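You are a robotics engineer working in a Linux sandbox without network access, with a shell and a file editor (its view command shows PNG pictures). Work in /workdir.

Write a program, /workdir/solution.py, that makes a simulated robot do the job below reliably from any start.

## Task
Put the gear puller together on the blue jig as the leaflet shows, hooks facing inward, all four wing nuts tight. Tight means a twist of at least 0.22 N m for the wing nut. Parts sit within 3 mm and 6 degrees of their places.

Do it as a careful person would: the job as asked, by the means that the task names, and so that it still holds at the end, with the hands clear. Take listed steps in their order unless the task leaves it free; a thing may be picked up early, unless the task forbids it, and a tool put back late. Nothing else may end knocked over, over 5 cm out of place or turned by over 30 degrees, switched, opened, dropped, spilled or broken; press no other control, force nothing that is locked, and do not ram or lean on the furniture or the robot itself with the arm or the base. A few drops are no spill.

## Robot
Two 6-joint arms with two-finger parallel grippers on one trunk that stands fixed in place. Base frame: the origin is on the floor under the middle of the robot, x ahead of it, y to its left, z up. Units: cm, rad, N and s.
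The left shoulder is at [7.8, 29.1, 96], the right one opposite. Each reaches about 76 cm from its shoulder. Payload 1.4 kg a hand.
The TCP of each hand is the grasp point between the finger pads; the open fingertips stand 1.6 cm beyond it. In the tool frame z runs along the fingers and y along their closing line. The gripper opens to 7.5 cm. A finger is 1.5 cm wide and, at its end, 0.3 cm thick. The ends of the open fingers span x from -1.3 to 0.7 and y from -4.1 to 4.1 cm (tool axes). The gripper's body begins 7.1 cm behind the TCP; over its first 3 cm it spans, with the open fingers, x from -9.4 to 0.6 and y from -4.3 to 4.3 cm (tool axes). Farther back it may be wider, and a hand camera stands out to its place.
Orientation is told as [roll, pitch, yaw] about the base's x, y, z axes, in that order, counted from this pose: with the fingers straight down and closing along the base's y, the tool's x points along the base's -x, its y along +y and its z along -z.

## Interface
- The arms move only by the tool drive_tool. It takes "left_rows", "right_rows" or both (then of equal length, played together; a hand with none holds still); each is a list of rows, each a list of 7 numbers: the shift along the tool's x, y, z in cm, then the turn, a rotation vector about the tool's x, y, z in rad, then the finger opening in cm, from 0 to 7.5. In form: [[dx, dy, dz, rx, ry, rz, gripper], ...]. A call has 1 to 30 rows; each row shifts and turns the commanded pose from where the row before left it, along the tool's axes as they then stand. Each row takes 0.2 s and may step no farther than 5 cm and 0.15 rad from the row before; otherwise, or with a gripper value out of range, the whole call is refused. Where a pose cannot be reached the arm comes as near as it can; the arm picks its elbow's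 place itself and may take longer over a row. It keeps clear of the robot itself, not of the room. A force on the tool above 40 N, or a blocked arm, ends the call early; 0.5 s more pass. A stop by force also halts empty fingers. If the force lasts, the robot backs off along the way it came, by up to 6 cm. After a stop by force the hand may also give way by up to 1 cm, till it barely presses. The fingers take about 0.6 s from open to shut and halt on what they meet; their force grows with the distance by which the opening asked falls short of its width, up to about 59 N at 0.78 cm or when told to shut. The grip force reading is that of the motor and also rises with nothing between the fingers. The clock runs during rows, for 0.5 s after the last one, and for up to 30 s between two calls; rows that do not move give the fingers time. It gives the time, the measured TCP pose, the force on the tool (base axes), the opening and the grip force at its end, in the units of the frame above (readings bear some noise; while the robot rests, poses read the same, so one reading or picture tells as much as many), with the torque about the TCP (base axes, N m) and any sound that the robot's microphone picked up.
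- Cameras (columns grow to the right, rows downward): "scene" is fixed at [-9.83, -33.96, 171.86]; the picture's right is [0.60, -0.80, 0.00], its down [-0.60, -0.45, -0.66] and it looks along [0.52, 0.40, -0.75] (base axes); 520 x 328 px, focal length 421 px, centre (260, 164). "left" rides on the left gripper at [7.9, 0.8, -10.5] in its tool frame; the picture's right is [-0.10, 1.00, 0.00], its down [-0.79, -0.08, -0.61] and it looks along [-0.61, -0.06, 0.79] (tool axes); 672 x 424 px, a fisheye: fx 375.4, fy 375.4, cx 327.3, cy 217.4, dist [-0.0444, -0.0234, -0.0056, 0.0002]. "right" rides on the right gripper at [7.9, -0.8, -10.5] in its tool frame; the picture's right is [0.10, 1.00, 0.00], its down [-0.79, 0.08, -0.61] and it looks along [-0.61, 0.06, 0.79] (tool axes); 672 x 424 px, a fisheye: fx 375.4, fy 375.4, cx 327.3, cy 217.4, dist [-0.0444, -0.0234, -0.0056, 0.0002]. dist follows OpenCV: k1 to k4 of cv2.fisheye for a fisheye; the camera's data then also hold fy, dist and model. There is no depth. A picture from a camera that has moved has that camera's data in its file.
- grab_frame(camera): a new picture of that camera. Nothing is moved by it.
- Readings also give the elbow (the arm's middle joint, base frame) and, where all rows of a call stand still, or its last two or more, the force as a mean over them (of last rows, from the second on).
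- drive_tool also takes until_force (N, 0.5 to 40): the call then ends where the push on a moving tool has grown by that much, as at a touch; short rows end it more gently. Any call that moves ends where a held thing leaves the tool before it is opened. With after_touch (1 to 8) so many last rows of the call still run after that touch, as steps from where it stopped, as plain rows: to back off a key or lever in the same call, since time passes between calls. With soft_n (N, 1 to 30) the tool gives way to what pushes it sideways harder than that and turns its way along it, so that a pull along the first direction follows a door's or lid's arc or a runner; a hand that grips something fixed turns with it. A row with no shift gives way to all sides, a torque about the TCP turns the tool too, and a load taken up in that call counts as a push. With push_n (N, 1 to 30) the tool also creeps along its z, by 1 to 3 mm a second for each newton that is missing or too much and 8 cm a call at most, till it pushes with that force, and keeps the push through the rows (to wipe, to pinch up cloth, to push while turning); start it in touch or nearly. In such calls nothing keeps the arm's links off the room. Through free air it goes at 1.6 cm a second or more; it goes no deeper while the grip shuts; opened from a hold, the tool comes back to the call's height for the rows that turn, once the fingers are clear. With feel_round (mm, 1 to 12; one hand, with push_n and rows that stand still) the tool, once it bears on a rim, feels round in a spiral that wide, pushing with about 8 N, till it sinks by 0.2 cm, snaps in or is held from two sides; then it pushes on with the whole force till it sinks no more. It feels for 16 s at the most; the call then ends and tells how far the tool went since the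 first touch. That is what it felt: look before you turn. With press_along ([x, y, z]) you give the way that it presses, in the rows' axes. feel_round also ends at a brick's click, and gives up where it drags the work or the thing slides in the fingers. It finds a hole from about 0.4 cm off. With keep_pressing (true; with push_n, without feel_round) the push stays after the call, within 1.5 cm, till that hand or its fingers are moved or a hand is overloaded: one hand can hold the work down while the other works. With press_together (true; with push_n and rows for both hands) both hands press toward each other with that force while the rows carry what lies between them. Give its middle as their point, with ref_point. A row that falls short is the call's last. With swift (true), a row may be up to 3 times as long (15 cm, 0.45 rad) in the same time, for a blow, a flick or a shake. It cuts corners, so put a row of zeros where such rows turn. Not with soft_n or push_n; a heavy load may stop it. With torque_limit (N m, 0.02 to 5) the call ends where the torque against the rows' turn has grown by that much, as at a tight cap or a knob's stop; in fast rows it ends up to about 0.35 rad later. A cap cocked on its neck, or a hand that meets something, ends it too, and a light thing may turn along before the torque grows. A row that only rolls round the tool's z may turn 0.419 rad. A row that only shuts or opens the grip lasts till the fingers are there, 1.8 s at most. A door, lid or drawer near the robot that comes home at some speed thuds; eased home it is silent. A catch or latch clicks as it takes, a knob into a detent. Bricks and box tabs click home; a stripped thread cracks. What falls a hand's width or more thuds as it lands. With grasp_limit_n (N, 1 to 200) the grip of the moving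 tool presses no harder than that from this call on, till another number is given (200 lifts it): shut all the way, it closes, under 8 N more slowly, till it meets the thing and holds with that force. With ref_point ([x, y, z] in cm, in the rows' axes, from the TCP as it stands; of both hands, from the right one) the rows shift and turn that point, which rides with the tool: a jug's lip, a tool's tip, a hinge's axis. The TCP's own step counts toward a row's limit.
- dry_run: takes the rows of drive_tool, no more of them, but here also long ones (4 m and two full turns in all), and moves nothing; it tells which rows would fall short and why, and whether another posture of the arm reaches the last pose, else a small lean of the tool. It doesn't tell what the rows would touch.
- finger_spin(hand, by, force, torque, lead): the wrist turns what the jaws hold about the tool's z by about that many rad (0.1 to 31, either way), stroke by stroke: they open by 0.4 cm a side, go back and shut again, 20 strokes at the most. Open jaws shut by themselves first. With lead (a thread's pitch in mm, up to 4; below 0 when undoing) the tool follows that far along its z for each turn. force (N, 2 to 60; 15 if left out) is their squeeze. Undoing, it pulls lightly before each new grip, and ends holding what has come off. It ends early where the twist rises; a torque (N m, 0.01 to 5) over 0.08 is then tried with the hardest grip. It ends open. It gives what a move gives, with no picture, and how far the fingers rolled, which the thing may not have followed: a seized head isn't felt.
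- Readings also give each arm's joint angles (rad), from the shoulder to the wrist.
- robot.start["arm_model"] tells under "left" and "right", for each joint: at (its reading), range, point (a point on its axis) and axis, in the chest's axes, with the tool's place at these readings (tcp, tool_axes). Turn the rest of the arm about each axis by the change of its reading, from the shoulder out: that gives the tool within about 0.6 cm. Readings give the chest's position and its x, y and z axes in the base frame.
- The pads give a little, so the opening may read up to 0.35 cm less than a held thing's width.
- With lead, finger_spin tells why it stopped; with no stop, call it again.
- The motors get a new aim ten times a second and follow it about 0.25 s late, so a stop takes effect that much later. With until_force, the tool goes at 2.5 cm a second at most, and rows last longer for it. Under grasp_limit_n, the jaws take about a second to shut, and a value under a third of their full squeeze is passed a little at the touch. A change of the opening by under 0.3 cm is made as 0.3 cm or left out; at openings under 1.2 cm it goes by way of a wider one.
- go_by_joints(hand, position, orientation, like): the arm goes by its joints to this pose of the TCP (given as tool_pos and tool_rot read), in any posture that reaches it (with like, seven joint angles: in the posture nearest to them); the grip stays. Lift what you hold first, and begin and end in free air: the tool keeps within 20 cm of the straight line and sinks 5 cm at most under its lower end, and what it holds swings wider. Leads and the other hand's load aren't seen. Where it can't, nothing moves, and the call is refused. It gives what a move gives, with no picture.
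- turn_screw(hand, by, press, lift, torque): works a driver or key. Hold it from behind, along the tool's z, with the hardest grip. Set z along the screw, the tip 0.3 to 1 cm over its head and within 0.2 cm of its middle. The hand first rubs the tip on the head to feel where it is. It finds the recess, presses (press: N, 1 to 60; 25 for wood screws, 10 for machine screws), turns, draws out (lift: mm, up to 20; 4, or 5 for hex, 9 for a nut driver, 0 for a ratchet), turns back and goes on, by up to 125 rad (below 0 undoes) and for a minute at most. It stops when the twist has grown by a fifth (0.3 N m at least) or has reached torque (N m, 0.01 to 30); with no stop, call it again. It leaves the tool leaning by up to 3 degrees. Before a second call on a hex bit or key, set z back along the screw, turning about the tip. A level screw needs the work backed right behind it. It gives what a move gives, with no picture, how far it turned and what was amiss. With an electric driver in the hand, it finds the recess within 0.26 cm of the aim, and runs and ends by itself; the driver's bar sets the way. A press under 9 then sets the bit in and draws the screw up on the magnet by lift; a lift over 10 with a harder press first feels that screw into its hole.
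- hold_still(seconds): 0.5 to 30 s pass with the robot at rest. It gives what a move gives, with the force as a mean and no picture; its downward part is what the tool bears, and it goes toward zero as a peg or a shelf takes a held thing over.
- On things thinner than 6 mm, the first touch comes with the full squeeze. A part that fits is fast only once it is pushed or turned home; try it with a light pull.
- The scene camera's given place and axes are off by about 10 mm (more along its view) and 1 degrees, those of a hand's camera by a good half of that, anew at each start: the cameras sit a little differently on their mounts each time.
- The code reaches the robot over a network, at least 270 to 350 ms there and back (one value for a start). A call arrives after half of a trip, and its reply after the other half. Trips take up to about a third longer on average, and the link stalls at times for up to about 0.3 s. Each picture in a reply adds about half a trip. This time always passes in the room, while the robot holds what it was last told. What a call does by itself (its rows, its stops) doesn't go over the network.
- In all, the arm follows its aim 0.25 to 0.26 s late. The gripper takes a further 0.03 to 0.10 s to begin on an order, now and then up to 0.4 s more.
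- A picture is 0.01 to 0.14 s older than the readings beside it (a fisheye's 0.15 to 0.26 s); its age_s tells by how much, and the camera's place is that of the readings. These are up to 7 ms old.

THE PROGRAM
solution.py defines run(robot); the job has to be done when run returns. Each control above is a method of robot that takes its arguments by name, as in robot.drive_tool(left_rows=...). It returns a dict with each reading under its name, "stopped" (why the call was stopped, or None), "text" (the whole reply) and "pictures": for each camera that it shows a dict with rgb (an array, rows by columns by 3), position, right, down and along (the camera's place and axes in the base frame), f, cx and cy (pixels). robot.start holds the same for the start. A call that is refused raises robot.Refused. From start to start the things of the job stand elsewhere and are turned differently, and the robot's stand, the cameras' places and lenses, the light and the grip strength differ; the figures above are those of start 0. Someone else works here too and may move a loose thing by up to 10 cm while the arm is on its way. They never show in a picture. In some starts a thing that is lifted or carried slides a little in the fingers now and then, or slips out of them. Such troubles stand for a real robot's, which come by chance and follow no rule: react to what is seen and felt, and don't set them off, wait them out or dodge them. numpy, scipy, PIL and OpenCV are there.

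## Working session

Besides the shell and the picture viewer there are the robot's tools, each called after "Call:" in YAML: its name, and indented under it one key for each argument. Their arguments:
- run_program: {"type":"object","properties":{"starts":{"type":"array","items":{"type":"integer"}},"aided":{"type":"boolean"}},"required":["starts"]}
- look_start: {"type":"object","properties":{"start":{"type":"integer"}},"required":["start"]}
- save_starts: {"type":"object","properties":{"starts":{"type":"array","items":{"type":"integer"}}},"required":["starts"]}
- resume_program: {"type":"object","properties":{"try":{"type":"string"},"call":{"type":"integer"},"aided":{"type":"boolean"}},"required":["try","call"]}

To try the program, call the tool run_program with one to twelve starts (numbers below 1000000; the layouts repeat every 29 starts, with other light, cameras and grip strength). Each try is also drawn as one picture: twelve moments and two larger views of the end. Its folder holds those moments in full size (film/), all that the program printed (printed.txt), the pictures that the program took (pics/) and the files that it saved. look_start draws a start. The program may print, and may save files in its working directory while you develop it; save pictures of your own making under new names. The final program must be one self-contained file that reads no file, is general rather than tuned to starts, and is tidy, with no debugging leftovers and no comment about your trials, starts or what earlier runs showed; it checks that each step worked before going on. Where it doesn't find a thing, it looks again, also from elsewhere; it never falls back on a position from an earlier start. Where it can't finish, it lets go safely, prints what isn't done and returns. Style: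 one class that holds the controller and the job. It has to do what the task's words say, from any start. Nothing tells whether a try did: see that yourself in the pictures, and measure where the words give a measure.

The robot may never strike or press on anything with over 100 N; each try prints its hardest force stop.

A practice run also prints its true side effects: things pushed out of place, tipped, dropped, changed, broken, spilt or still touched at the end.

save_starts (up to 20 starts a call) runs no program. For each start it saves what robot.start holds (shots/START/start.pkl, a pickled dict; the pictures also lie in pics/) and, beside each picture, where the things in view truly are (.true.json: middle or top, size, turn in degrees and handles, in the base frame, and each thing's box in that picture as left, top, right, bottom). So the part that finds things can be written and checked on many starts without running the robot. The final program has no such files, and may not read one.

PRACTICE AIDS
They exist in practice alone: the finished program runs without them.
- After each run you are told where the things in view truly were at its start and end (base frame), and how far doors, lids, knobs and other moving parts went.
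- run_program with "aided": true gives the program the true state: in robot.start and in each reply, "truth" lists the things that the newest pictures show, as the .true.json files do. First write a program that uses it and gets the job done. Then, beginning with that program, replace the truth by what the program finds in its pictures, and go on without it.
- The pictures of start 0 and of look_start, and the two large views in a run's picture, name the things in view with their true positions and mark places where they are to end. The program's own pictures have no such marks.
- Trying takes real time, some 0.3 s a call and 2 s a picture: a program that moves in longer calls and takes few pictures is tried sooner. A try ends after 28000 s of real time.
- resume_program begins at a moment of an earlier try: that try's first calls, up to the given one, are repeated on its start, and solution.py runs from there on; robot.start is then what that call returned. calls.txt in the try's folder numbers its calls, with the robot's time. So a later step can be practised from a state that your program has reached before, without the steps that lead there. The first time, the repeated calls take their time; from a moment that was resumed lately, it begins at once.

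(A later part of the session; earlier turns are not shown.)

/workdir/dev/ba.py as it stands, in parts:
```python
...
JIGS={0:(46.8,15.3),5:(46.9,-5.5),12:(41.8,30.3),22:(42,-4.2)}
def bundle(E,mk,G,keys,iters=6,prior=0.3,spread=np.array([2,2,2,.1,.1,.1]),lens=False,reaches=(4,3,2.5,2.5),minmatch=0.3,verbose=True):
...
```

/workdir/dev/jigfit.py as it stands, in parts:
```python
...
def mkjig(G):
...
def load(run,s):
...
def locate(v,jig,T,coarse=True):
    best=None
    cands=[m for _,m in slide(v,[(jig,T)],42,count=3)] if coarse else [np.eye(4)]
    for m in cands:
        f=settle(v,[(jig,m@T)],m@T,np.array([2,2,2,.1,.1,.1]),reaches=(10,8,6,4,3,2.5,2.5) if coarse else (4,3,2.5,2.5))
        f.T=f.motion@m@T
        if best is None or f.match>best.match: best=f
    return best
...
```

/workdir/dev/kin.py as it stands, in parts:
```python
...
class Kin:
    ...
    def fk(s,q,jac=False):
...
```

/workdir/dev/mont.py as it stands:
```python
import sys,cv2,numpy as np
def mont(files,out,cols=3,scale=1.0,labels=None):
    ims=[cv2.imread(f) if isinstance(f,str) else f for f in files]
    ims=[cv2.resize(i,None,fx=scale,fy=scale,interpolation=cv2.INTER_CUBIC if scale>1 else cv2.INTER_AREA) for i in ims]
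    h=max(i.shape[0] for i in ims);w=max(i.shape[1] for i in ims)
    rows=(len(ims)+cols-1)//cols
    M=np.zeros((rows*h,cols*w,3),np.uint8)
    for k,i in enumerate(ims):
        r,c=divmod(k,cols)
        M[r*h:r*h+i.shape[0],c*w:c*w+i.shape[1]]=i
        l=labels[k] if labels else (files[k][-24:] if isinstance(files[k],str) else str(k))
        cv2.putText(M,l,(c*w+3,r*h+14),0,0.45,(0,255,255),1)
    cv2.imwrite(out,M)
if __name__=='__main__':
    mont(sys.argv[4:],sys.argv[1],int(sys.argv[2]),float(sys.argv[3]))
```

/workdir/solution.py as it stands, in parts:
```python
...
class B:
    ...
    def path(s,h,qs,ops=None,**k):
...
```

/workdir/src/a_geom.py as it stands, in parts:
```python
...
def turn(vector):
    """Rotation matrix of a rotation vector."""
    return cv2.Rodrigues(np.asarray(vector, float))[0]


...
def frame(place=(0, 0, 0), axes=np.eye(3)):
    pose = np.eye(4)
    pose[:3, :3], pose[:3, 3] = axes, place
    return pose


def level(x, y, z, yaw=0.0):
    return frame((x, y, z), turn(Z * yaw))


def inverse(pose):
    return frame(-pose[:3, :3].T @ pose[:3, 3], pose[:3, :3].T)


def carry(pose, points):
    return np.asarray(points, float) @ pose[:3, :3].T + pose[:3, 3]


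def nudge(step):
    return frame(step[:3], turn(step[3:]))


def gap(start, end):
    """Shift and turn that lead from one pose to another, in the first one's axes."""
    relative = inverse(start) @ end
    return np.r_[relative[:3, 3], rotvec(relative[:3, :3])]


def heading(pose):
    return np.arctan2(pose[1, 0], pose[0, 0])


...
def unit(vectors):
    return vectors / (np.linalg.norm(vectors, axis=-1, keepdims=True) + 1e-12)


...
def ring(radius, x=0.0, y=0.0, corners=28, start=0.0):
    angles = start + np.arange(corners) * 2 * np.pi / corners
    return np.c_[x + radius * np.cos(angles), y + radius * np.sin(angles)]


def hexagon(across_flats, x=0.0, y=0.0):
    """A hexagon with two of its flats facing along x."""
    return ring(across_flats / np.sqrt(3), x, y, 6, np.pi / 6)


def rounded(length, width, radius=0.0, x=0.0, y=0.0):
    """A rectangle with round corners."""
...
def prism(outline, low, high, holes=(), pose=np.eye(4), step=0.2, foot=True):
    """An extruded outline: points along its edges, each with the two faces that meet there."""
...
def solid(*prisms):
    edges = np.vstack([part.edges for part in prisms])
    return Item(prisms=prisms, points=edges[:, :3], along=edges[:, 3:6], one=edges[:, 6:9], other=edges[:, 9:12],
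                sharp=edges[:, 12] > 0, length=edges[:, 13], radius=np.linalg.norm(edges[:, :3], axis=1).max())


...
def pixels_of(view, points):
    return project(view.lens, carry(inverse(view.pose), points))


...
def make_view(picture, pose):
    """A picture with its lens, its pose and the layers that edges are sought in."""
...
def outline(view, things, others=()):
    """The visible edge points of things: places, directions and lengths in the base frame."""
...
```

View /workdir/tmp/a.png

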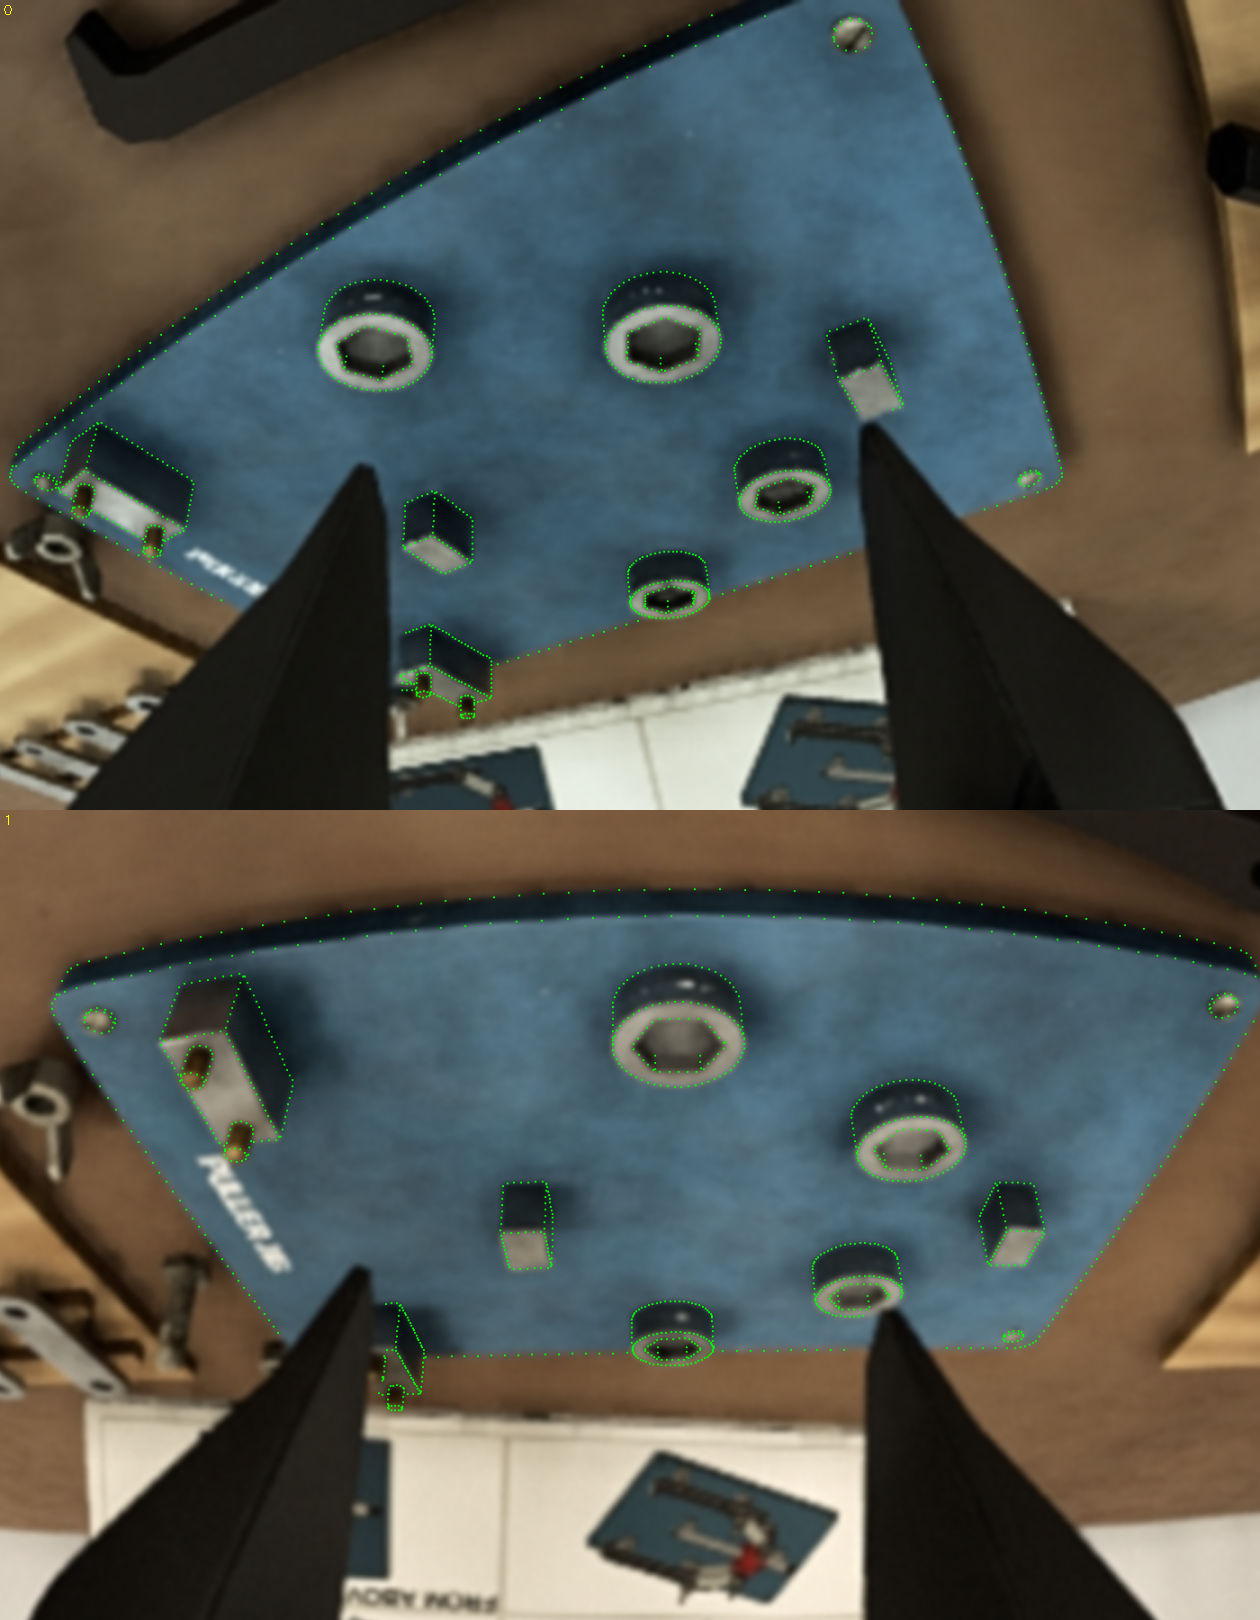

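```bash
cd /workdir; cat > dev/ba2.py <<'E'
exec(open('/workdir/dev/ba.py').read().split("\nif __name__")[0])
G=dict(W=21.2,L=29,xi=4.0,yi=6,xo=7.8,yo=0.12,R=1.4,hp=1.16,af=1.74,dp=0.6,r1=10.0,r2=-4.,rw=2.0,rl=1.2,hr=1.64,bx=8,by=-10,bw=4.0,bl=1.6,hb=1.76,px=1.4,pr=0.29,ph=0.78,sx=9.4,sy=13.3,sr=0.41,th=0.95,cr=0.8)
if __name__=='__main__':
    jig=mkjig(G);E=[]
    for s in (5,0,12,22):
        for e in load('007',s):
            f=locate(e['v'],jig,level(*JIGS[s],75)); e['T']=f.T; e['cam']=(s,e['h']); e['s']=s
            if f.match>0.6: E.append(e)
    print(len(E))
    bundle(E,mkjig,G,[k for k in G if k not in('dp','xi')],8,reaches=(3,2.5,2),lens=True,prior=1,verbose=False)
    for e in E: e['v'].lens.f,e['v'].lens.cx,e['v'].lens.cy=375.4,327.3,217.4
    bundle(E,mkjig,G,[k for k in G if k not in('dp','xi')],5,reaches=(3,2.5,2),lens=False,prior=1,verbose=False)
    pickle.dump((G,[{k:e[k] for k in e if k not in('v','pic','truth')} for e in E]),open('/workdir/tmp/ba.pkl','wb'))
E
python3 dev/ba2.py
```

```text
211
7 0.88 {'W': 21.166, 'L': 28.948, 'yi': 5.999, 'xo': 7.797, 'yo': 0.119, 'R': 1.406, 'hp': 1.162, 'af': 1.739, 'r1': 10.0, 'r2': -4.001, 'rw': 1.99, 'rl': 1.19, 'hr': 1.638, 'bx': 7.999, 'by': -9.997, 'bw': 3.976, 'bl': 1.601, 'hb': 1.753, 'px': 1.399, 'pr': 0.287, 'ph': 0.765, 'sx': 9.386, 'sy': 13.293, 'sr': 0.412, 'th': 0.903, 'cr': 0.797}
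(0, 'left') 374.8 328.5 216.3
(0, 'right') 374.0 329.5 215.9
(5, 'left') 374.3 328.1 215.5
(5, 'right') 374.1 329.3 216.5
(12, 'left') 374.2 328.4 216.5
(12, 'right') 373.0 329.7 215.4
(22, 'left') 374.9 328.0 215.6
(22, 'right') 373.9 329.4 216.4
4 0.879 {'W': 21.168, 'L': 28.955, 'yi': 5.998, 'xo': 7.798, 'yo': 0.117, 'R': 1.405, 'hp': 1.172, 'af': 1.74, 'r1': 10.0, 'r2': -4.007, 'rw': 1.989, 'rl': 1.19, 'hr': 1.649, 'bx': 8.001, 'by': -10.004, 'bw': 3.976, 'bl': 1.6, 'hb': 1.759, 'px': 1.4, 'pr': 0.288, 'ph': 0.768, 'sx': 9.386, 'sy': 13.298, 'sr': 0.414, 'th': 0.905, 'cr': 0.8}
```

```bash
cd /workdir; cat > dev/cal.py <<'E'
exec(open('/workdir/dev/jigfit.py').read().split("\nif __name__")[0])
from kin import Kin
from scipy.optimize import least_squares
G,E=pickle.load(open('/workdir/tmp/ba.pkl','rb'))
JIGS={0:(46.8,15.3),5:(46.9,-5.5),12:(41.8,30.3),22:(42,-4.2)}
def grav(K,q):
    p,R,J,P=K.fk(q,True); A=J[3:].T
    coms=[(1,(P[1]+P[2])/2,1.3),(2,(P[2]+P[3])/2,1.0),(3,(P[3]+P[4])/2,0.45),(4,P[5],0.4),(5,p+R@np.array([-3.,0,-9]),0.8)]
    t=np.zeros(6)
    for l,c,m in coms:
        for j in range(l+1): t[j]+=A[j]@np.cross((c-P[j])/100,[0,0,-9.81*m])
    return t
for s in (0,5,12,22):
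    d=pickle.load(open(f'/workdir/shots/{s}/start.pkl','rb'))
    K={h:Kin(d['arm_model'][h],np.array([0,0,96.])) for h in('left','right')}
    Es=[e for e in E if e['s']==s and e['match']>0.75]
    for e in Es:
        e['C']=inverse(e['T'])@e['nom']; e['tool']=frame(e['p'],e['R']); e['g']=grav(K[e['h']],e['q'])
    M0={h:inverse([e for e in Es if e['h']==h][0]['tool'])@[e for e in Es if e['h']==h][0]['nom'] for h in K}
    for name,use in (('mount',[0]),('+off',[0,1]),('+grav',[0,1,2]),('+lash',[0,1,2,3]),('+gravsign',[0,1,2,3,4]),('+base',[0,1,2,3,4,5])):
        sig=np.array([[.5,.5,.5,.01,.01,.01],[.04]*6,[.005,.005,.005,.02,.02,.02],[.02]*6,[.02]*6,[.3,.3,.3,.01,.01,.01]])
        def res(x,full=False):
            jig=level(JIGS[s][0]+x[0],JIGS[s][1]+x[1],75,x[2]); P=np.zeros((2,6,6)); P[:,use]=x[3:].reshape(2,-1,6); P*=sig; r=[]
            for e in Es:
                p=P[int(e['h']=='right')]; k=K[e['h']]
                dq=p[1]+p[2]*e['g']+p[3]*np.sign(e['qc']-e['q'])+p[4]*np.tanh(e['g']/0.1)
                T=frame([0,0,96])@nudge(p[5])@frame([0,0,-96])@frame(*k.fk(e['q']+dq))@M0[e['h']]@nudge(p[0])
                tc=inverse(M0[e['h']])
                r.append(gap(T@tc,jig@e['C']@tc))
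            r=np.array(r)
            if full: return r,P,jig
            return np.r_[(r/[.1,.1,.1,.003,.003,.003]).ravel(),x[3:]]
        o=least_squares(res,np.zeros(3+12*len(use)),loss='soft_l1',max_nfev=12)
        r,P,jig=res(o.x,True)
        print(s,name,'rms',(np.sqrt((r**2).mean(0))*[10,10,10,1e3,1e3,1e3]).round(1),'jig',jig[:2,3],round(heading(jig),3))
        if name=='+gravsign':
            for i in (0,1): print('   ',(P[i,0]*[10,10,10,1e3,1e3,1e3]).round(0),*[(P[i,j]*1e3).round(0) for j in (1,2,3,4)])
E
time python3 dev/cal.py
```

```text
0 mount rms [ 1.4  1.3  1.7 11.7 16.7  4.6] jig [47.129 15.126] -0.013
0 +off rms [1.2 1.  0.9 2.7 3.  3.4] jig [47.284 15.02 ] -0.001
0 +grav rms [1.1 1.  0.9 2.7 2.8 3.4] jig [47.279 15.02 ] -0.001
0 +lash rms [1.1 0.7 0.7 2.  2.3 2. ] jig [47.29  15.042] -0.0
0 +gravsign rms [1.1 0.7 0.7 2.1 2.2 2. ] jig [47.286 15.044] -0.001
    [-2. -0.  1. -1. -3. -2.] [  2. -10.   5. -17.  10.  13.] [ 0.  0.  0. -1.  0.  0.] [-3.  0.  1. -1. -2.  0.] [ 0. -3.  1.  4.  1.  0.]
    [-2.  1.  1. -0. -2. -2.] [-19.  -0.  -0.  -1. -36. -27.] [ 0.  1.  0. -0. -1. -0.] [-2. -1.  1. -0. -2.  0.] [ 0. -0. -0. -0. -2. -0.]
0 +base rms [1.  0.7 0.7 2.  2.2 2. ] jig [47.218 15.093] 0.001
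5 mount rms [ 1.3  1.3  1.2 12.3 15.1  5.5] jig [47.074 -5.242] -0.009
5 +off rms [2.1 2.1 2.2 5.6 6.4 3.6] jig [47.19  -5.141] 0.002
5 +grav rms [2.2 2.3 1.9 6.3 6.7 3.6] jig [47.134 -5.18 ] 0.001
5 +lash rms [2.1 2.1 1.9 6.9 6.6 3.2] jig [47.132 -5.187] 0.002
5 +gravsign rms [2.2 2.1 1.8 6.5 5.5 3. ] jig [47.114 -5.183] 0.002
    [-0.  1. -1.  1.  1.  1.] [ 2. -5.  1. 23. 18. -1.] [-0. -1.  0.  3.  0. -0.] [ 0. -1.  0. -1. -1. -0.] [-0. -1.  0.  6.  2. -0.]
    [ 0. -0. -1. -0. -1. -0.] [ 0. -6.  3. -1. 21.  7.] [ 0. -1.  0.  1.  0. -0.] [-2.  0. -0. -0. -1.  1.] [-0. -1.  1.  1.  1. -0.]
5 +base rms [2.1 2.1 1.6 5.8 5.1 2.9] jig [47.103 -5.213] 0.001
12 mount rms [ 1.7  3.4  1.1 11.  15.   5.7] jig [41.959 30.021] -0.003
12 +off rms [2.3 2.1 1.7 4.7 4.5 3.6] jig [41.879 29.812] -0.022
12 +grav rms [0.7 0.9 0.6 2.7 1.8 3.4] jig [41.946 29.78 ] -0.008
12 +lash rms [0.8 0.5 0.6 2.1 1.8 2. ] jig [42.057 29.643] -0.011
12 +gravsign rms [0.8 1.  0.5 1.9 1.7 2.1] jig [41.944 29.802] -0.011
    [ -5.   5.  -2. -10.  -8.  -3.] [13. -7.  5. -7. 11.  5.] [ -0.   1.  -1.  -2. -12.  -0.] [-3. -1.  0. -2. -1. -0.] [-0. -2.  1.  4.  0. -1.]
    [ 6. -4.  8.  0.  5. -4.] [-25.  39. -23.  40. -28. -73.] [-0. -2.  0. 11. -5.  0.] [-2. -0.  1.  0. -1. -0.] [-0.  9. -6.  9. -1.  1.]
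12 +base rms [0.6 0.4 0.4 1.2 1.3 1.7] jig [41.971 29.781] -0.009
22 mount rms [ 2.2  2.4  1.9 30.9 28.3 12.7] jig [42.294 -4.079] 0.03
22 +off rms [ 4.4  4.3  4.6 26.  33.4 12. ] jig [42.165 -4.161] 0.028
22 +grav rms [ 4.3  4.1  3.8 24.2 31.3  9.8] jig [42.217 -4.209] 0.026
22 +lash rms [ 2.8  3.3  1.3 11.8 15.5  4.2] jig [42.48  -4.853] 0.006
22 +gravsign rms [ 3.   3.4  1.3 10.2 13.7  3.7] jig [42.479 -4.851] 0.006
    [-1. -3. -0. -2.  0.  1.] [ 16.  -4.   6. -40.   4.   4.] [-0. -0.  0. -4. -0.  0.] [-2.  1.  1. -1. -2.  2.] [  0.  -1.   1. -10.   0.   0.]
    [-0.  1. -2. -0.  0.  2.] [-22.  -0.  -4.  26. -13.  17.] [-0. -0. -0.  1.  0. -0.] [-1. -2.  0.  1. -0.  0.] [-0. -0. -1.  4.  0. -0.]
22 +base rms [ 2.7  3.2  1.3  9.6 12.7  3.6] jig [42.471 -4.793] 0.007
real	2m21.990s
user	2m32.414s
sys	0m0.274s
```

```bash
cd /workdir; cat > dev/cal.py <<'E'
exec(open('/workdir/dev/jigfit.py').read().split("\nif __name__")[0])
from kin import Kin
G,E=pickle.load(open('/workdir/tmp/ba.pkl','rb'))
JIGS={0:(47.3,15.),5:(47.1,-5.2),12:(42,29.8),22:(42.3,-4.8)}
def grav(K,q):
    p,R,J,P=K.fk(q,True); A=J[3:].T
    coms=[(1,(P[1]+P[2])/2,1.3),(2,(P[2]+P[3])/2,1.0),(3,(P[3]+P[4])/2,0.45),(4,P[5],0.4),(5,p+R@np.array([-3.,0,-9]),0.8)]
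    t=np.zeros(6)
    for l,c,m in coms:
        for j in range(l+1): t[j]+=A[j]@np.cross((c-P[j])/100,[0,0,-9.81*m])
    return t
def adj(T):
    R,p=T[:3,:3],T[:3,3]; A=np.zeros((6,6));A[:3,:3]=A[3:,3:]=R;A[:3,3:]=np.cross(p,R.T).T; return A
for s in (0,5,12,22):
    d=pickle.load(open(f'/workdir/shots/{s}/start.pkl','rb'))
    K={h:Kin(d['arm_model'][h],np.array([0,0,96.])) for h in('left','right')}
    Es=[e for e in E if e['s']==s and e['match']>0.8]
    for e in Es:
        e['C']=inverse(e['T'])@e['nom']; e['tool']=frame(e['p'],e['R']); e['g']=grav(K[e['h']],e['q'])
    M0={h:inverse([e for e in Es if e['h']==h][0]['tool'])@[e for e in Es if e['h']==h][0]['nom'] for h in K}
    for name,use in (('mount',[0]),('+off',[0,1]),('+grav',[0,1,2]),('+lash',[0,1,2,3]),('+gravsign',[0,1,2,3,4]),('+base',[0,1,2,3,4,5])):
        sig=np.array([[.5,.5,.5,.01,.01,.01],[.04]*6,[.005,.005,.005,.02,.02,.02],[.02]*6,[.02]*6,[.3,.3,.3,.01,.01,.01]])
        P=np.zeros((2,6,6)); jig=level(*JIGS[s],75); S=np.zeros((6,6));S[use]=sig[use]+0;S+=1e-9; SS=np.r_[10,10,1,S.ravel(),S.ravel()]
        for it in range(4):
            A=[];r=[]
            for e in Es:
                i=int(e['h']=='right');p=P[i]; k=K[e['h']]
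                feats=[np.ones(6),e['g'],np.clip((e['qc']-e['q'])/np.array([3,15,12,10,10,10])*1e3,-1,1),np.tanh(e['g']/0.1)]
                pp,R,J,_=k.fk(e['q']+sum(a*b for a,b in zip(p[1:5],feats)),True); Jl=np.vstack([R.T@J[:3],R.T@J[3:]])
                Bs=frame([6,30-60*i,92])
                T=Bs@nudge(p[5])@inverse(Bs)@frame(pp,R)@M0[e['h']]@nudge(p[0])@inverse(M0[e['h']])
                r.append(gap(T,jig@e['C']@inverse(M0[e['h']])))
                a=np.zeros((6,75)); a[:,:3]=-adj(inverse(T)@jig)[:,[0,1,5]]
                a[:,3+36*i:39+36*i]=np.hstack([adj(M0[e['h']])]+[Jl*f for f in feats]+[adj(inverse(T)@Bs)])
                A.append(a)
            r=np.array(r);W=1/np.array([.07,.07,.07,.002,.002,.002]); w=1/np.sqrt(1+((r*W)**2).sum(1)/20) if it>1 else np.ones(len(r))
            A=(np.array(A)*W[:,None]*w[:,None,None]).reshape(-1,75)*SS; b=(r*W*w[:,None]).ravel()
            x=np.linalg.solve(A.T@A+np.eye(75),A.T@b-np.r_[0,0,0,P.ravel()]/SS)*SS
            jig=jig@level(x[0],x[1],0,x[2]); P+=x[3:].reshape(2,6,6)
        print(s,name,'rms',(np.sqrt((r**2).mean(0))*[10,10,10,1e3,1e3,1e3]).round(1),'jig',jig[:2,3],round(heading(jig),3))
        if name in('+off','+base'):
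            for i in (0,1): print('   ',(P[i,0]*[10,10,10,1e3,1e3,1e3]).round(0),*[(P[i,j]*1e3).round(0) for j in (1,2,3,4)],(P[i,5]*[10,10,10,1e3,1e3,1e3]).round(0))
E
time python3 dev/cal.py | sed 's/\. / /g; s/\.\]/]/g; s/  */ /g'
```

```text
0 mount rms [ 1.4 1.3 1.7 11.1 16.7 4.4] jig [47.087 15.148] 0.005
0 +off rms [0.9 0.9 1 2.7 2.6 3.3] jig [47.31 15.052] -0.0
 [-2 3 -0 1 -5 -3] [ 1 -8 14 -24 11 12] [ 0 -0 0 0 0 0] [-0 -0 0 -0 -0 -0] [ 0 -0 0 0 0 0] [-0 0 0 0 -0 0]
 [-3 2 3 1 -2 -2] [-18 1 11 -8 -36 -27] [ 0 0 0 0 -0 -0] [-0 -0 0 -0 -0 0] [ 0 0 0 0 -0 -0] [ 0 -0 0 -0 -0 -0]
0 +grav rms [0.8 0.9 0.9 2.5 2 3.3] jig [47.314 15.035] -0.001
0 +lash rms [0.6 0.5 0.7 1.9 1.6 1.9] jig [47.318 14.94 ] -0.002
0 +gravsign rms [0.6 0.5 0.7 1.8 1.5 1.9] jig [47.312 14.947] -0.002
0 +base rms [0.4 0.4 0.4 1.6 1.2 1.5] jig [47.198 14.921] -0.005
 [-2 1 1 1 -5 -3] [ 7 -1 13 -22 10 15] [ 0 1 -2 2 -2 -0] [-3 -1 -1 -1 -2 0] [ 0 -0 3 3 2 -1] [-0 2 1 -2 -9 -1]
 [-2 1 3 -0 -3 -3] [-16 3 -3 -3 -48 -18] [ 0 1 2 1 -2 -0] [-3 -1 0 -1 -1 0] [ 0 1 -1 -1 2 -1] [ 0 -2 -1 -3 -17 -1]
5 mount rms [ 1.3 1.2 1.2 12.3 14.9 5.5] jig [47.087 -5.248] -0.007
5 +off rms [0.7 0.9 0.9 2.5 2.6 3.2] jig [46.983 -4.686] 0.01
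 [-2 8 -9 1 5 5] [-5 5 -1 22 16 1] [ 0 -0 0 0 0 0] [-0 -0 0 -0 -0 0] [ 0 0 -0 0 0 0] [ 0 -0 -0 0 -0 -0]
 [-1 3 -5 0 -2 0] [ 16 -5 11 -18 24 14] [ 0 -0 0 0 -0 -0] [-0 -0 0 -0 -0 0] [ 0 -0 0 0 0 -0] [-0 0 -0 -0 -0 0]
5 +grav rms [0.7 0.9 0.9 2.2 2.3 3.1] jig [47.075 -4.571] 0.011
5 +lash rms [0.6 0.6 0.7 1.5 1.8 2.1] jig [47.08 -4.62] 0.011
5 +gravsign rms [0.6 0.6 0.7 1.4 1.7 2 ] jig [47.096 -4.609] 0.011
5 +base rms [0.4 0.5 0.3 1.1 1.1 1.6] jig [46.981 -4.57 ] 0.01
 [ -2 8 -10 1 4 4] [-9 1 -7 16 7 1] [ 0 1 0 4 -10 -0] [-2 -1 1 -1 -2 0] [ 0 0 -2 14 3 -1] [ 0 0 -3 2 -14 -0]
 [-1 2 -5 -1 -1 1] [ 15 7 -6 -16 14 16] [ 0 0 2 3 2 -0] [-3 -2 -0 -1 -2 0] [ 0 2 -2 2 1 -2] [ -0 -0 0 -2 -17 1]
12 mount rms [ 1.8 3.3 1.1 10.9 14.8 5.8] jig [41.972 30.023] -0.001
12 +off rms [0.8 0.9 0.7 3.2 2.8 3.5] jig [41.925 29.632] -0.014
 [ -7 7 -2 -11 -9 -3] [ 14 -7 13 -14 12 4] [ 0 -0 0 0 -0 0] [-0 -0 0 -0 0 0] [ 0 -0 0 0 -0 0] [-0 -0 0 0 -0 -0]
 [ 6 -6 10 -0 5 -6] [-26 10 -9 55 -28 -70] [ 0 -0 0 0 -0 -0] [-0 -0 0 -0 0 0] [ 0 0 -0 0 -0 -0] [ 0 0 -0 -0 -0 -0]
12 +grav rms [0.7 0.9 0.6 2.7 1.7 3.3] jig [41.965 29.725] -0.009
12 +lash rms [0.6 0.5 0.5 2.1 1.6 1.9] jig [42.091 29.55 ] -0.014
12 +gravsign rms [0.6 0.5 0.5 1.9 1.5 2 ] jig [42.069 29.569] -0.014
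12 +base rms [0.5 0.5 0.4 1.1 1.1 1.5] jig [41.949 29.612] -0.012
 [-6 7 -1 -9 -9 -3] [14 9 4 -5 10 6] [ 0 1 -1 -0 -4 -0] [-3 -1 0 -2 -2 -0] [ 0 2 1 3 2 -3] [ -1 -0 -1 1 -22 -1]
 [ 6 -5 9 -1 5 -5] [-26 15 -29 44 -36 -70] [ 0 -1 3 13 -7 -0] [-2 -0 2 1 -1 0] [ 0 4 -7 11 1 -0] [ 1 0 -3 -5 -6 -2]
22 mount rms [ 2.5 1.7 2.1 29.9 16.7 12.8] jig [42.082 -4.26 ] 0.014
22 +off rms [0.9 0.8 0.6 2.9 2.6 3.1] jig [42.368 -6.553] -0.043
 [-1 -7 4 -4 -4 -1] [ 38 -9 6 -64 1 -22] [ 0 0 0 0 0 -0] [-0 -0 0 -0 -0 0] [ 0 -0 0 0 0 -0] [-0 0 -0 0 -0 0]
 [ 2 -0 -9 -7 -0 2] [-53 -5 19 15 -12 34] [ 0 -0 0 0 0 0] [-0 -0 0 -0 -0 0] [ 0 -0 0 0 0 0] [ 0 -0 -0 -0 -0 -0]
22 +grav rms [0.9 0.8 0.6 2.6 2 3.1] jig [42.307 -6.464] -0.042
22 +lash rms [0.6 0.5 0.5 1.8 1.7 1.5] jig [42.351 -6.434] -0.041
22 +gravsign rms [0.6 0.6 0.5 1.7 1.5 1.5] jig [42.369 -6.42 ] -0.041
22 +base rms [0.5 0.4 0.3 1.1 1.4 1.3] jig [42.247 -6.26 ] -0.036
 [-1 -7 4 -5 -3 -1] [ 36 -7 4 -64 -2 -14] [ 0 1 -1 6 1 -0] [-3 -1 -1 -1 -2 -0] [ 0 -2 1 1 1 -0] [-1 4 0 -1 -6 -2]
 [ 2 -1 -9 -8 -2 1] [-36 -2 -5 26 -19 41] [0 1 2 2 6 0] [-3 -2 -0 -1 -2 -0] [ 0 -1 -1 3 1 1] [ 1 -4 -2 -4 -8 -3]
real	0m2.853s
user	0m4.940s
sys	0m0.081s
```

```bash
cd /workdir
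python3 -c "
import sys;sys.path.insert(0,'dev')
from kin import *;from base import *
for st in (0,1):
  L=pickle.load(open(f'runs/006_start{st}/L.pkl','rb'))
  d=pickle.load(open(f'shots/{st}/start.pkl','rb'))
  K=Kin(d['arm_model']['left'],np.array([0,0,96.]))
  T=[];E=[]
  for l in L:
    p,R,J,_=K.fk(l['q'],True); J[:3]/=100
    T.append(J.T@np.r_[l['F'],l['M']]);E.append(l['qc']-l['q'])
  T=np.array(T);E=np.array(E)
  for sl in (slice(3,67),slice(67,None)):
    print([ (np.polyfit(E[sl,j],T[sl,j],1).round(2).tolist(),np.corrcoef(E[sl,j],T[sl,j])[0,1].round(2).item()) for j in range(6)])
"
```

```text
[([-14.02, -0.03], -0.47), ([-25.72, 0.03], -0.92), ([-28.57, -0.01], -0.75), ([-4.64, 0.04], -0.27), ([0.16, 0.01], 0.03), ([-3.63, -0.0], -0.85)]
[([-12.57, 0.04], -0.32), ([21.69, 0.26], 0.75), ([-66.67, 0.0], -0.88), ([6.79, 0.44], 0.14), ([0.38, -0.01], 0.05), ([-4.34, -0.03], -0.6)]
[([-27.32, -0.04], -0.77), ([-23.17, -0.02], -0.85), ([-31.24, -0.06], -0.79), ([-5.87, -0.02], -0.3), ([2.44, 0.01], 0.43), ([-5.31, -0.01], -0.84)]
[([-26.69, -0.05], -0.62), ([20.65, 0.25], 0.79), ([-71.51, -0.08], -0.93), ([17.06, 0.37], 0.41), ([-1.19, 0.03], -0.19), ([-3.52, -0.03], -0.47)]
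```

```bash
cd /workdir; cat > src/b_shapes.py <<'E'


# ---------------------------------------------------------------- the things of the job

TABLE = 74.0
PLATE = 75.0
POCKETS = {('yoke', 1): (4.0, 6.0), ('yoke', -1): (-4.0, 6.0), ('jaw', 1): (7.8, 0.12), ('jaw', -1): (-7.8, 0.12)}


def bulk(part):
    """A prism that only hides things."""
    part.edges = part.edges[:0]
    return part


def jig_shape():
    """The jig, from the middle of its plate's top: y runs from the hooks' end to the yoke's."""
    parts = [prism(rounded(21.17, 28.95, 0.8), -0.9, 0, step=0.6)]
    for x, y in POCKETS.values():
        parts += [prism(ring(1.405, x, y), 0, 1.17, [hexagon(1.74, x, y)], step=0.25), bulk(prism(ring(1.2, x, y), 0, 0.55))]
    for side in (1, -1):
        parts.append(prism(rounded(3.98, 1.6, 0, 8 * side, -10), 0, 1.76, step=0.3))
        for k in (1, -1):
            parts.append(prism(ring(0.29, 8 * side + 1.4 * k, -10, 10), 1.76, 2.53))
            parts.append(prism(ring(0.41, 9.39 * side, 13.3 * k, 12), 0, 0.1, foot=False))
    return solid(*parts, *[prism(rounded(1.99, 1.19, 0, 0, y), 0, 1.65, step=0.3) for y in (10, -4)])
E
cat > src/c_arm.py <<'E'


# ---------------------------------------------------------------- the arms

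DOWN = np.diag([-1.0, 1.0, -1.0])
JOINTS = [0, 1, 3, 4, 5, 6]
HOME = np.array([0, 0, 1, 1, 1, 0]) * np.pi / 2
FRICTION = np.array([4, 24, 18, 21, 15, 17]) * 1e-3     # by how much a joint trails its aim
PLAY = np.array([2.7, 1, 0, 1, 2, 0]) * 1e-3            # by how much a link trails its motor
STIFFNESS = np.array([80, 80, 80, 10, 10, 10.0])        # N m per rad
DOUBT = np.r_[[0.04] * 6, [0.5] * 3, [0.01] * 3, [0.2] * 3, [0.01] * 3]   # joint zeros, camera mount, arm's foot


def picture_pose(picture):
    u, _, v = np.linalg.svd(np.array([picture['right'], picture['down'], picture['along']]).T)
    return frame(picture['position'], u @ v)


def tool_frame(place, angles):
    return frame(place, Rotation.from_euler('xyz', angles).as_matrix() @ DOWN)


def adjoint(pose):
    """Carries a small shift and turn from a frame's own axes into those that it is given in."""
    axes = pose[:3, :3]
    return np.block([[axes, np.cross(pose[:3, 3], axes.T).T], [np.zeros((3, 3)), axes]])


def make_arm(name, start):
    """An arm's links as they stand with the upper arm up and the fingers down."""
    model = start['arm_model'][name]
    chest = np.round(start['chest position'], 1)
    pose, points, axes = np.eye(4), [], []
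    for joint, home in zip(JOINTS, HOME):
        point, axis = np.array(model['point'][joint]) + chest, unit(np.array(model['axis'][joint]))
        points.append(carry(pose, point))
        axes.append(pose[:3, :3] @ axis)
        pose = pose @ frame(point) @ frame(axes=turn(axis * (home - model['at'][joint]))) @ frame(-point)
    points, tcp = np.array(points), carry(pose, np.array(model['tcp']) + chest)
    wrist = np.array([points[3, 0], points[0, 1], points[4, 2]])
    steps = np.diff([points[0], points[1], points[2], points[3], wrist, tcp], axis=0) * (1, 0, 1)
    tool = tool_frame(start[name + '_tool_pos'], start[name + '_tool_rot'])
    return Item(name=name, foot=points[0], steps=steps, signs=np.round(np.sum(axes * np.array([Z, Y, Y, Y, X, Z]), 1)),
                limits=np.array(model['range'])[JOINTS], mount=inverse(tool) @ picture_pose(start['pictures'][name]),
                error=np.zeros(18), aim=None, grip=7.5, sag=np.zeros(6), load=np.zeros(6), held=None)


def forward(arm, joints, true=True):
    """The tool's pose at joint readings, truly or as the robot reckons it; with the joints' places and axes."""
    pose = frame(arm.foot) @ nudge(arm.error[12:] * true)
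    angles = (joints + arm.error[:6] * true - HOME) * arm.signs
    points, axes = [], []
    for axis, angle, sign, step in zip((Z, Y, Y, Y, X, Z), angles, arm.signs, [*arm.steps[:4], np.zeros(3), arm.steps[4]]):
        points.append(pose[:3, 3])
        axes.append(pose[:3, :3] @ axis * sign)
        spin = turn(axis * angle)
        pose = pose @ frame(spin @ step, spin)
    return pose @ frame(axes=DOWN), np.array(points), np.array(axes)


def tool_at(arm, joints):
    return forward(arm, joints)[0]


def jacobian(arm, joints, point=None):
    """How a point on the tool moves and the tool turns with each joint, in the base's axes."""
    pose, points, axes = forward(arm, joints)
    return np.vstack([np.cross(axes, (pose[:3, 3] if point is None else point) - points).T, axes.T])


def solve(arm, pose, margin=0.07):
    """The joint readings that put the tool truly at a pose, or None where it is out of reach."""
    local = inverse(frame(arm.foot) @ nudge(arm.error[12:])) @ pose @ frame(axes=DOWN)
    wrist = carry(local, -arm.steps[4])
    yaw = np.arctan2(wrist[1], wrist[0])
    hand = turn(-Z * yaw) @ local[:3, :3]
    pitch, lean, roll = np.arctan2(hand[0, 2], hand[2, 2]), -np.arcsin(np.clip(hand[1, 2], -1, 1)), np.arctan2(hand[1, 0], hand[1, 1])
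    reach = np.array([np.hypot(*wrist[:2]), 0, wrist[2]]) - turn(Y * pitch) @ arm.steps[3] - arm.steps[0]
    upper, lower, far = np.linalg.norm([arm.steps[1], arm.steps[2], reach], axis=1)
    bend = (far ** 2 - upper ** 2 - lower ** 2) / (2 * upper * lower)
    if abs(bend) >= 1:
        return None
    bend = np.arccos(bend)
    slopes = [np.arctan2(v[0], v[2]) for v in (arm.steps[1], arm.steps[2], reach)]
    shoulder = slopes[2] - np.arctan2(lower * np.sin(bend), upper + lower * np.cos(bend)) - slopes[0]
    elbow = bend - slopes[1] + slopes[0]
    joints = np.array([yaw, shoulder, elbow, pitch - shoulder - elbow, lean, roll]) * arm.signs + HOME - arm.error[:6]
    inside = np.all(joints > arm.limits[:, 0] + margin) and np.all(joints < arm.limits[:, 1] - margin)
    return joints if inside and bend > 0.14 + margin else None


def hand_pose(place, yaw, tilt=0.0, lean=0.0):
    """A tool pose: tilt swings the fingers forward about their closing line, lean swings them to the left."""
    return frame(place, turn(Z * yaw) @ turn(X * lean) @ turn(-Y * tilt) @ DOWN)
E
cat > src/d_ctl.py <<'E'


class Failed(Exception):
    """A step of the job can't be done."""


class Assembler:
    """The controller and the job."""

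    def __init__(self, robot):
        self.robot, self.now = robot, robot.start
        self.arms = [make_arm(name, robot.start) for name in ('left', 'right')]
        self.jig = Item(kind='jig', shape=jig_shape(), pose=None)
        self.sightings = []

    # ------------------------------------------------------------ moving

    def joints(self, arm):
        """The joint readings, made finer with the reading of the tool's place."""
        coarse = np.array(self.now[arm.name + '_joint angles'])[JOINTS]
        slope = jacobian(arm, coarse)[:3]
        off = self.now[arm.name + '_tool_pos'] - forward(arm, coarse, False)[0][:3, 3]
        return coarse + slope.T @ np.linalg.solve(slope @ slope.T + 1200 * np.eye(3), off)

    def stance(self, arm):
        """The joint readings less the play in the gears."""
        joints = self.joints(arm)
        return joints - PLAY * np.clip((arm.aim - joints) / (0.6 * FRICTION), -1, 1)

    def tool(self, arm):
        return tool_at(arm, self.stance(arm))

    def opening(self, arm):
        return self.now[arm.name + '_opening']

    def anchor(self, arm):
        """Makes the commanded pose known by commanding the present one."""
        joints = np.array(self.now[arm.name + '_joint angles'])[JOINTS]
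        pose = forward(arm, joints, False)[0]
        angles = Rotation.from_matrix(pose[:3, :3] @ DOWN).as_euler('xyz')
        self.now = self.robot.go_by_joints(hand=arm.name, position=pose[:3, 3].tolist(), orientation=angles.tolist(),
                                           like=np.insert(joints, 2, 0).tolist())
        arm.aim = joints

    def rows(self, arm, aims, grips):
        """Rows that lead through joint aims, split where a step is too long, and the aim after each."""
        rows, passed = [], []
        aim, pose = arm.aim, forward(arm, arm.aim, False)[0]
        for goal, grip in zip(aims, grips):
            count = 1
            while True:
                stops = [aim + (goal - aim) * k / count for k in range(1, count + 1)]
                poses = [pose] + [forward(arm, stop, False)[0] for stop in stops]
                steps = np.array([gap(a, b) for a, b in zip(poses, poses[1:])])
                size = max(np.linalg.norm(steps[:, :3], axis=1).max() / 4.9, np.linalg.norm(steps[:, 3:], axis=1).max() / 0.147)
                if size <= 1:
                    break
                count = max(count + 1, int(count * size))
            rows += [[*step.tolist(), float(grip)] for step in steps]
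            passed += stops
            aim, pose = goal, poses[-1]
        return rows, passed

    def drive(self, arm, aims, grips=None, **options):
        """Plays joint aims, a row or more for each.  Returns False where the robot stopped short."""
        aims = np.clip(aims, arm.limits[:, 0] + 0.01, arm.limits[:, 1] - 0.01)
        rows, passed = self.rows(arm, aims, np.broadcast_to(arm.grip if grips is None else grips, len(aims)))
        for first in range(0, len(rows), 30):
            self.now = self.robot.drive_tool(**{arm.name + '_rows': rows[first:first + 30]}, **options)
            arm.aim, arm.grip = passed[first:first + 30][-1], rows[first:first + 30][-1][6]
            if self.now['stopped'] or any('out of reach' in key for key in self.now):
                self.anchor(arm)
                return False
        return True

    def lead(self, arm, stops):
        """Aims that pull the joints through stops against their friction and sag."""
        before = np.vstack([self.joints(arm), stops[:-1]])
        return np.array(stops) + arm.sag + arm.load + FRICTION * np.clip((stops - before) / 0.004, -1, 1)

    def go(self, arm, stops, rest=1, **options):
        aims = self.lead(arm, np.array(stops))
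        return self.drive(arm, [*aims, *[aims[-1]] * rest], **options)

    # ------------------------------------------------------------ seeing

    def camera(self, arm, joints):
        return tool_at(arm, joints) @ arm.mount @ nudge(arm.error[6:12])

    def look(self, arm):
        picture = self.robot.grab_frame(camera=arm.name)['pictures'][arm.name]
        joints = self.stance(arm)
        view = make_view(picture, self.camera(arm, joints))
        view.arm, view.joints, view.opening = arm, joints, self.opening(arm)
        return view
E
cat > dev/hooks.py <<'E'


import pickle, time
np.set_printoptions(precision=2, suppress=True, linewidth=200)
class Spy:
    def __init__(s, robot):
        s.r=robot; s.start=robot.start; s.Refused=robot.Refused; s.log=[]; s.n=0; s.job=None; s.last=robot.start
    def __getattr__(s, name):
        f=getattr(s.r,name)
        def call(**k):
            r=f(**k); s.n+=1; s.last=r
            if r.get('stopped') or any('out of reach' in key for key in r): print('!!',s.n,name,r.get('stopped'),[r[t] for t in r if 'out of reach' in t])
            snd=[l for l in r['text'].split('\n') if 'sound' in l or 'hear' in l or 'micro' in l]
            if snd: print('!! sound',s.n,snd)
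            return r
        return call
class Dev(Assembler):
    def __init__(s, robot):
        spy=Spy(robot); super().__init__(spy); s.log=[]; s.t0=time.time()
    def look(s, arm, *a, **k):
        v=super().look(arm,*a,**k); r=s.robot.last; pic=dict(r['pictures'][arm.name])
        pic['rgb']=cv2.imencode('.png',pic['rgb'])[1]
        v.n=s.robot.n
        s.log.append(dict(kind='pic',n=s.robot.n,h=arm.name,pic=pic,truth=r.get('truth'),t=s.now['time_s'],q=v.joints,aim=arm.aim.copy(),op=v.opening,pose=v.pose.copy(),error=arm.error.copy()))
        return v
    def drive(s, arm, aims, *a, **k):
        q0=s.joints(arm); ok=super().drive(arm,aims,*a,**k)
        s.log.append(dict(kind='move',n=s.robot.n,h=arm.name,q0=q0,aim=arm.aim.copy(),q=s.joints(arm),t=s.now['time_s'],F=s.now[arm.name+'_ft_force'],M=s.now[arm.name+'_moment'],op=s.opening(arm),ff=s.now[arm.name+'_finger_force']))
        return ok
    def save(s):
        st={k:v for k,v in s.robot.start.items()}
        pickle.dump(dict(start=st,log=s.log),open('log.pkl','wb'))
E
cat > dev/build.sh <<'E'
#!/bin/bash
# usage: build.sh [experiment.py]
cd /workdir
if [ -n "$1" ]; then cat src/[a-y]_*.py dev/hooks.py $1 > solution.py; else cat src/*.py > solution.py; fi
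python3 -m py_compile solution.py && wc -l solution.py
E
chmod +x dev/build.sh
cat > dev/e1.py <<'E'
def run(robot):
    j=Dev(robot); L,R=j.arms
    T=robot.start['truth']
    link=max([t['centre'] for t in T if t['name']=='puller link'],key=lambda c:c[1])
    jig=np.array([link[0]-6.3,link[1]+23.3,75.])
    rng=np.random.default_rng(1)
    for a in j.arms: j.anchor(a)
    def orbit(a,target,n,dist,zmin,jit=1.,yr=1.6):
        P=[]
        for it in range(4000):
            rad=np.arctan2(*(target[:2]-a.foot[:2])[::-1]); yw=rng.uniform(-yr,yr)
            H=hand_pose([0,0,0],rad+yw,rng.uniform(-0.7,0.5),rng.uniform(-0.25,0.25))
            v=H[:3,:3]@np.array([-0.38,0,0.925]); cam=target+np.r_[rng.uniform(-jit,jit,2),0]-v*rng.uniform(*dist)
            H[:3,3]=cam-H[:3,:3]@np.array([7.9,0,-10.5])
            if H[2,3]<zmin or cam[2]<zmin+3 or carry(H,[-9.4,0,-7])[2]<zmin: continue
            q=solve(a,H,0.12)
            if q is None: continue
            P.append((yw,q))
            if len(P)==n: break
        for yw,q in sorted(P,key=lambda t:t[0]):
            way=[j.joints(a)+(q-j.joints(a))*k/10 for k in range(11)]
            if min(tool_at(a,x)[2,3] for x in way)<zmin-0.5 or np.linalg.norm(tool_at(a,q)[:3,3]-j.tool(a)[:3,3])>12:
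                st=[solve(a,frame([0,0,5])@tool_at(a,x),0.03) for x in (way[0],way[5],q)]
                j.go(a,[x for x in st if x is not None]+[q],2)
            else: j.go(a,[q],2)
            j.look(a); j.log[-1]['tag']=tag
    park=np.array([-0.5,0.1,1.7,1.3,1.57,0])
    j.go(R,[park])
    tag='jig'; orbit(L,jig,10,(20,28),84,5)
    for op in (7.5,5,2.5,0):
        j.go(L,[solve(L,hand_pose(jig+[-12,3,9],-0.3))],1,grips=op); j.drive(L,[L.aim]*3); j.look(L); j.log[-1]['tag']='fing'
    j.drive(L,[L.aim]*3,7.5)
    for t in T:
        if t['name'] in('puller yoke','puller jaw','wing nut') or (t['name']=='link bolt' and t['centre'][1]>5):
            tag=t['name']; big='puller' in tag
            orbit(L,np.array(t['centre']),9,(17,22) if big else (13,17),81.5,2 if big else 1)
    for t in T:
        if t['name'] in('puller link','brass washer') and t['centre'][1]>-2:
            tag=t['name']; orbit(L,np.array(t['centre']),5,(13,18),81.5)
    # finger side view by the other camera
    j.go(L,[solve(L,hand_pose([32,12,92],-1.2))]); j.drive(L,[L.aim]*3,0)
    for p,yw,tl in (([28,-6,93],1.3,0.8),([22,-6,90],1.0,0.8),([34,-6,88],1.5,0.9)):
        q=solve(R,hand_pose(p,yw,tl))
        if q is not None: j.go(R,[q],2); j.look(R); j.log[-1].update(tag='side',ql=j.stance(L))
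    j.go(R,[park])
    j.go(L,[solve(L,hand_pose([32,12,92],0))])
    for p,yw,tl in (([28,-6,93],1.5,0.8),([33,-4,90],1.5,0.9),([36,-4,88],1.6,0.9)):
        q=solve(R,hand_pose(p,yw,tl))
        if q is not None: j.go(R,[q],2); j.look(R); j.log[-1].update(tag='side',ql=j.stance(L))
    j.save()
E
dev/build.sh dev/e1.py; cat > dev/lib.py <<'E'
import sys,glob,pickle,time
for f in sorted(glob.glob('/workdir/src/[a-y]_*.py')): _src=globals().get('_src','')+open(f).read()
open('/workdir/tmp/_all.py','w').write(_src); exec(compile(_src,'/workdir/tmp/_all.py','exec')); del _src
sys.path.insert(0,'/workdir/dev')
from mont import mont
np.set_printoptions(precision=3,suppress=True,linewidth=200)
def draw(view,things,others=(),s=2,img=None,col=(0,255,0)):
    im=cv2.resize(np.clip(view.raw[:,:,::-1] if hasattr(view,'raw') else view.rgb[:,:,::-1],0,255).astype(np.uint8),None,fx=s,fy=s,interpolation=cv2.INTER_CUBIC) if img is None else img
    if len(things):
      o=outline(view,things,others)
      for u in pixels_of(view,o.points): 
        x,y=np.round((u+0.5)*s-0.5).astype(int); im[y,x]=col
        if s>=3: im[y:y+2,x:x+2]=col
    return im
def crop(view,im,p,w,h,s):
    u=pixels_of(view,p); x=int(np.clip(u[0]-w/2,0,672-w));y=int(np.clip(u[1]-h/2,0,424-h))
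    return cv2.rotate(im[y*s:(y+h)*s,x*s:(x+w)*s],cv2.ROTATE_180)
def loadrun(run):
    d=pickle.load(open(glob.glob(f'/workdir/runs/{run}/log.pkl')[0],'rb'))
    d['pics']=[e for e in d['log'] if e['kind']=='pic']
    return d
def rgb(e): return cv2.imdecode(e['pic']['rgb'],1)
def viewof(e,pose=None):
    p=dict(e['pic']);p['rgb']=rgb(e); v=make_view(p,e['pose'] if pose is None else pose); v.raw=p['rgb']; v.opening=e['op']; v.joints=e['q']; return v
E
python3 -c "
exec(open('dev/lib.py').read())
d=pickle.load(open('shots/3/start.pkl','rb'))
for h in ('left','right'):
  a=make_arm(h,d); print(a.steps,a.signs,a.foot)
  q=np.array(d[h+'_joint angles'])[JOINTS]; print(gap(tool_at(a,q),tool_frame(d[h+'_tool_pos'],d[h+'_tool_rot'])))
  a.error=np.random.randn(18)*DOUBT; q=np.array([.3,.7,1.2,.8,1.2,-1.]); print(solve(a,tool_at(a,q)))
"
```

```text
591 solution.py
[[  1.996  -0.      4.09 ]
 [ -0.002   0.     26.405]
 [ 24.506  -0.      5.998]
 [  0.      0.     -7.402]
 [ -4.401   0.    -16.621]] [-1.  1.  1.  1.  1.  1.] [ 6.   30.   91.91]
[-0.041 -0.011  0.006 -0.001 -0.002  0.   ]
[ 0.3  0.7  1.2  0.8  1.2 -1. ]
[[  1.998   0.      4.09 ]
 [  0.005   0.     26.396]
 [ 24.501  -0.      6.007]
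 [  0.     -0.     -7.404]
 [ -4.401  -0.    -16.629]] [ 1.  1.  1.  1. -1. -1.] [  6.   -30.    91.91]
[ 0.02   0.003 -0.004 -0.001  0.     0.   ]
[ 0.3  0.7  1.2  0.8  1.2 -1. ]
```

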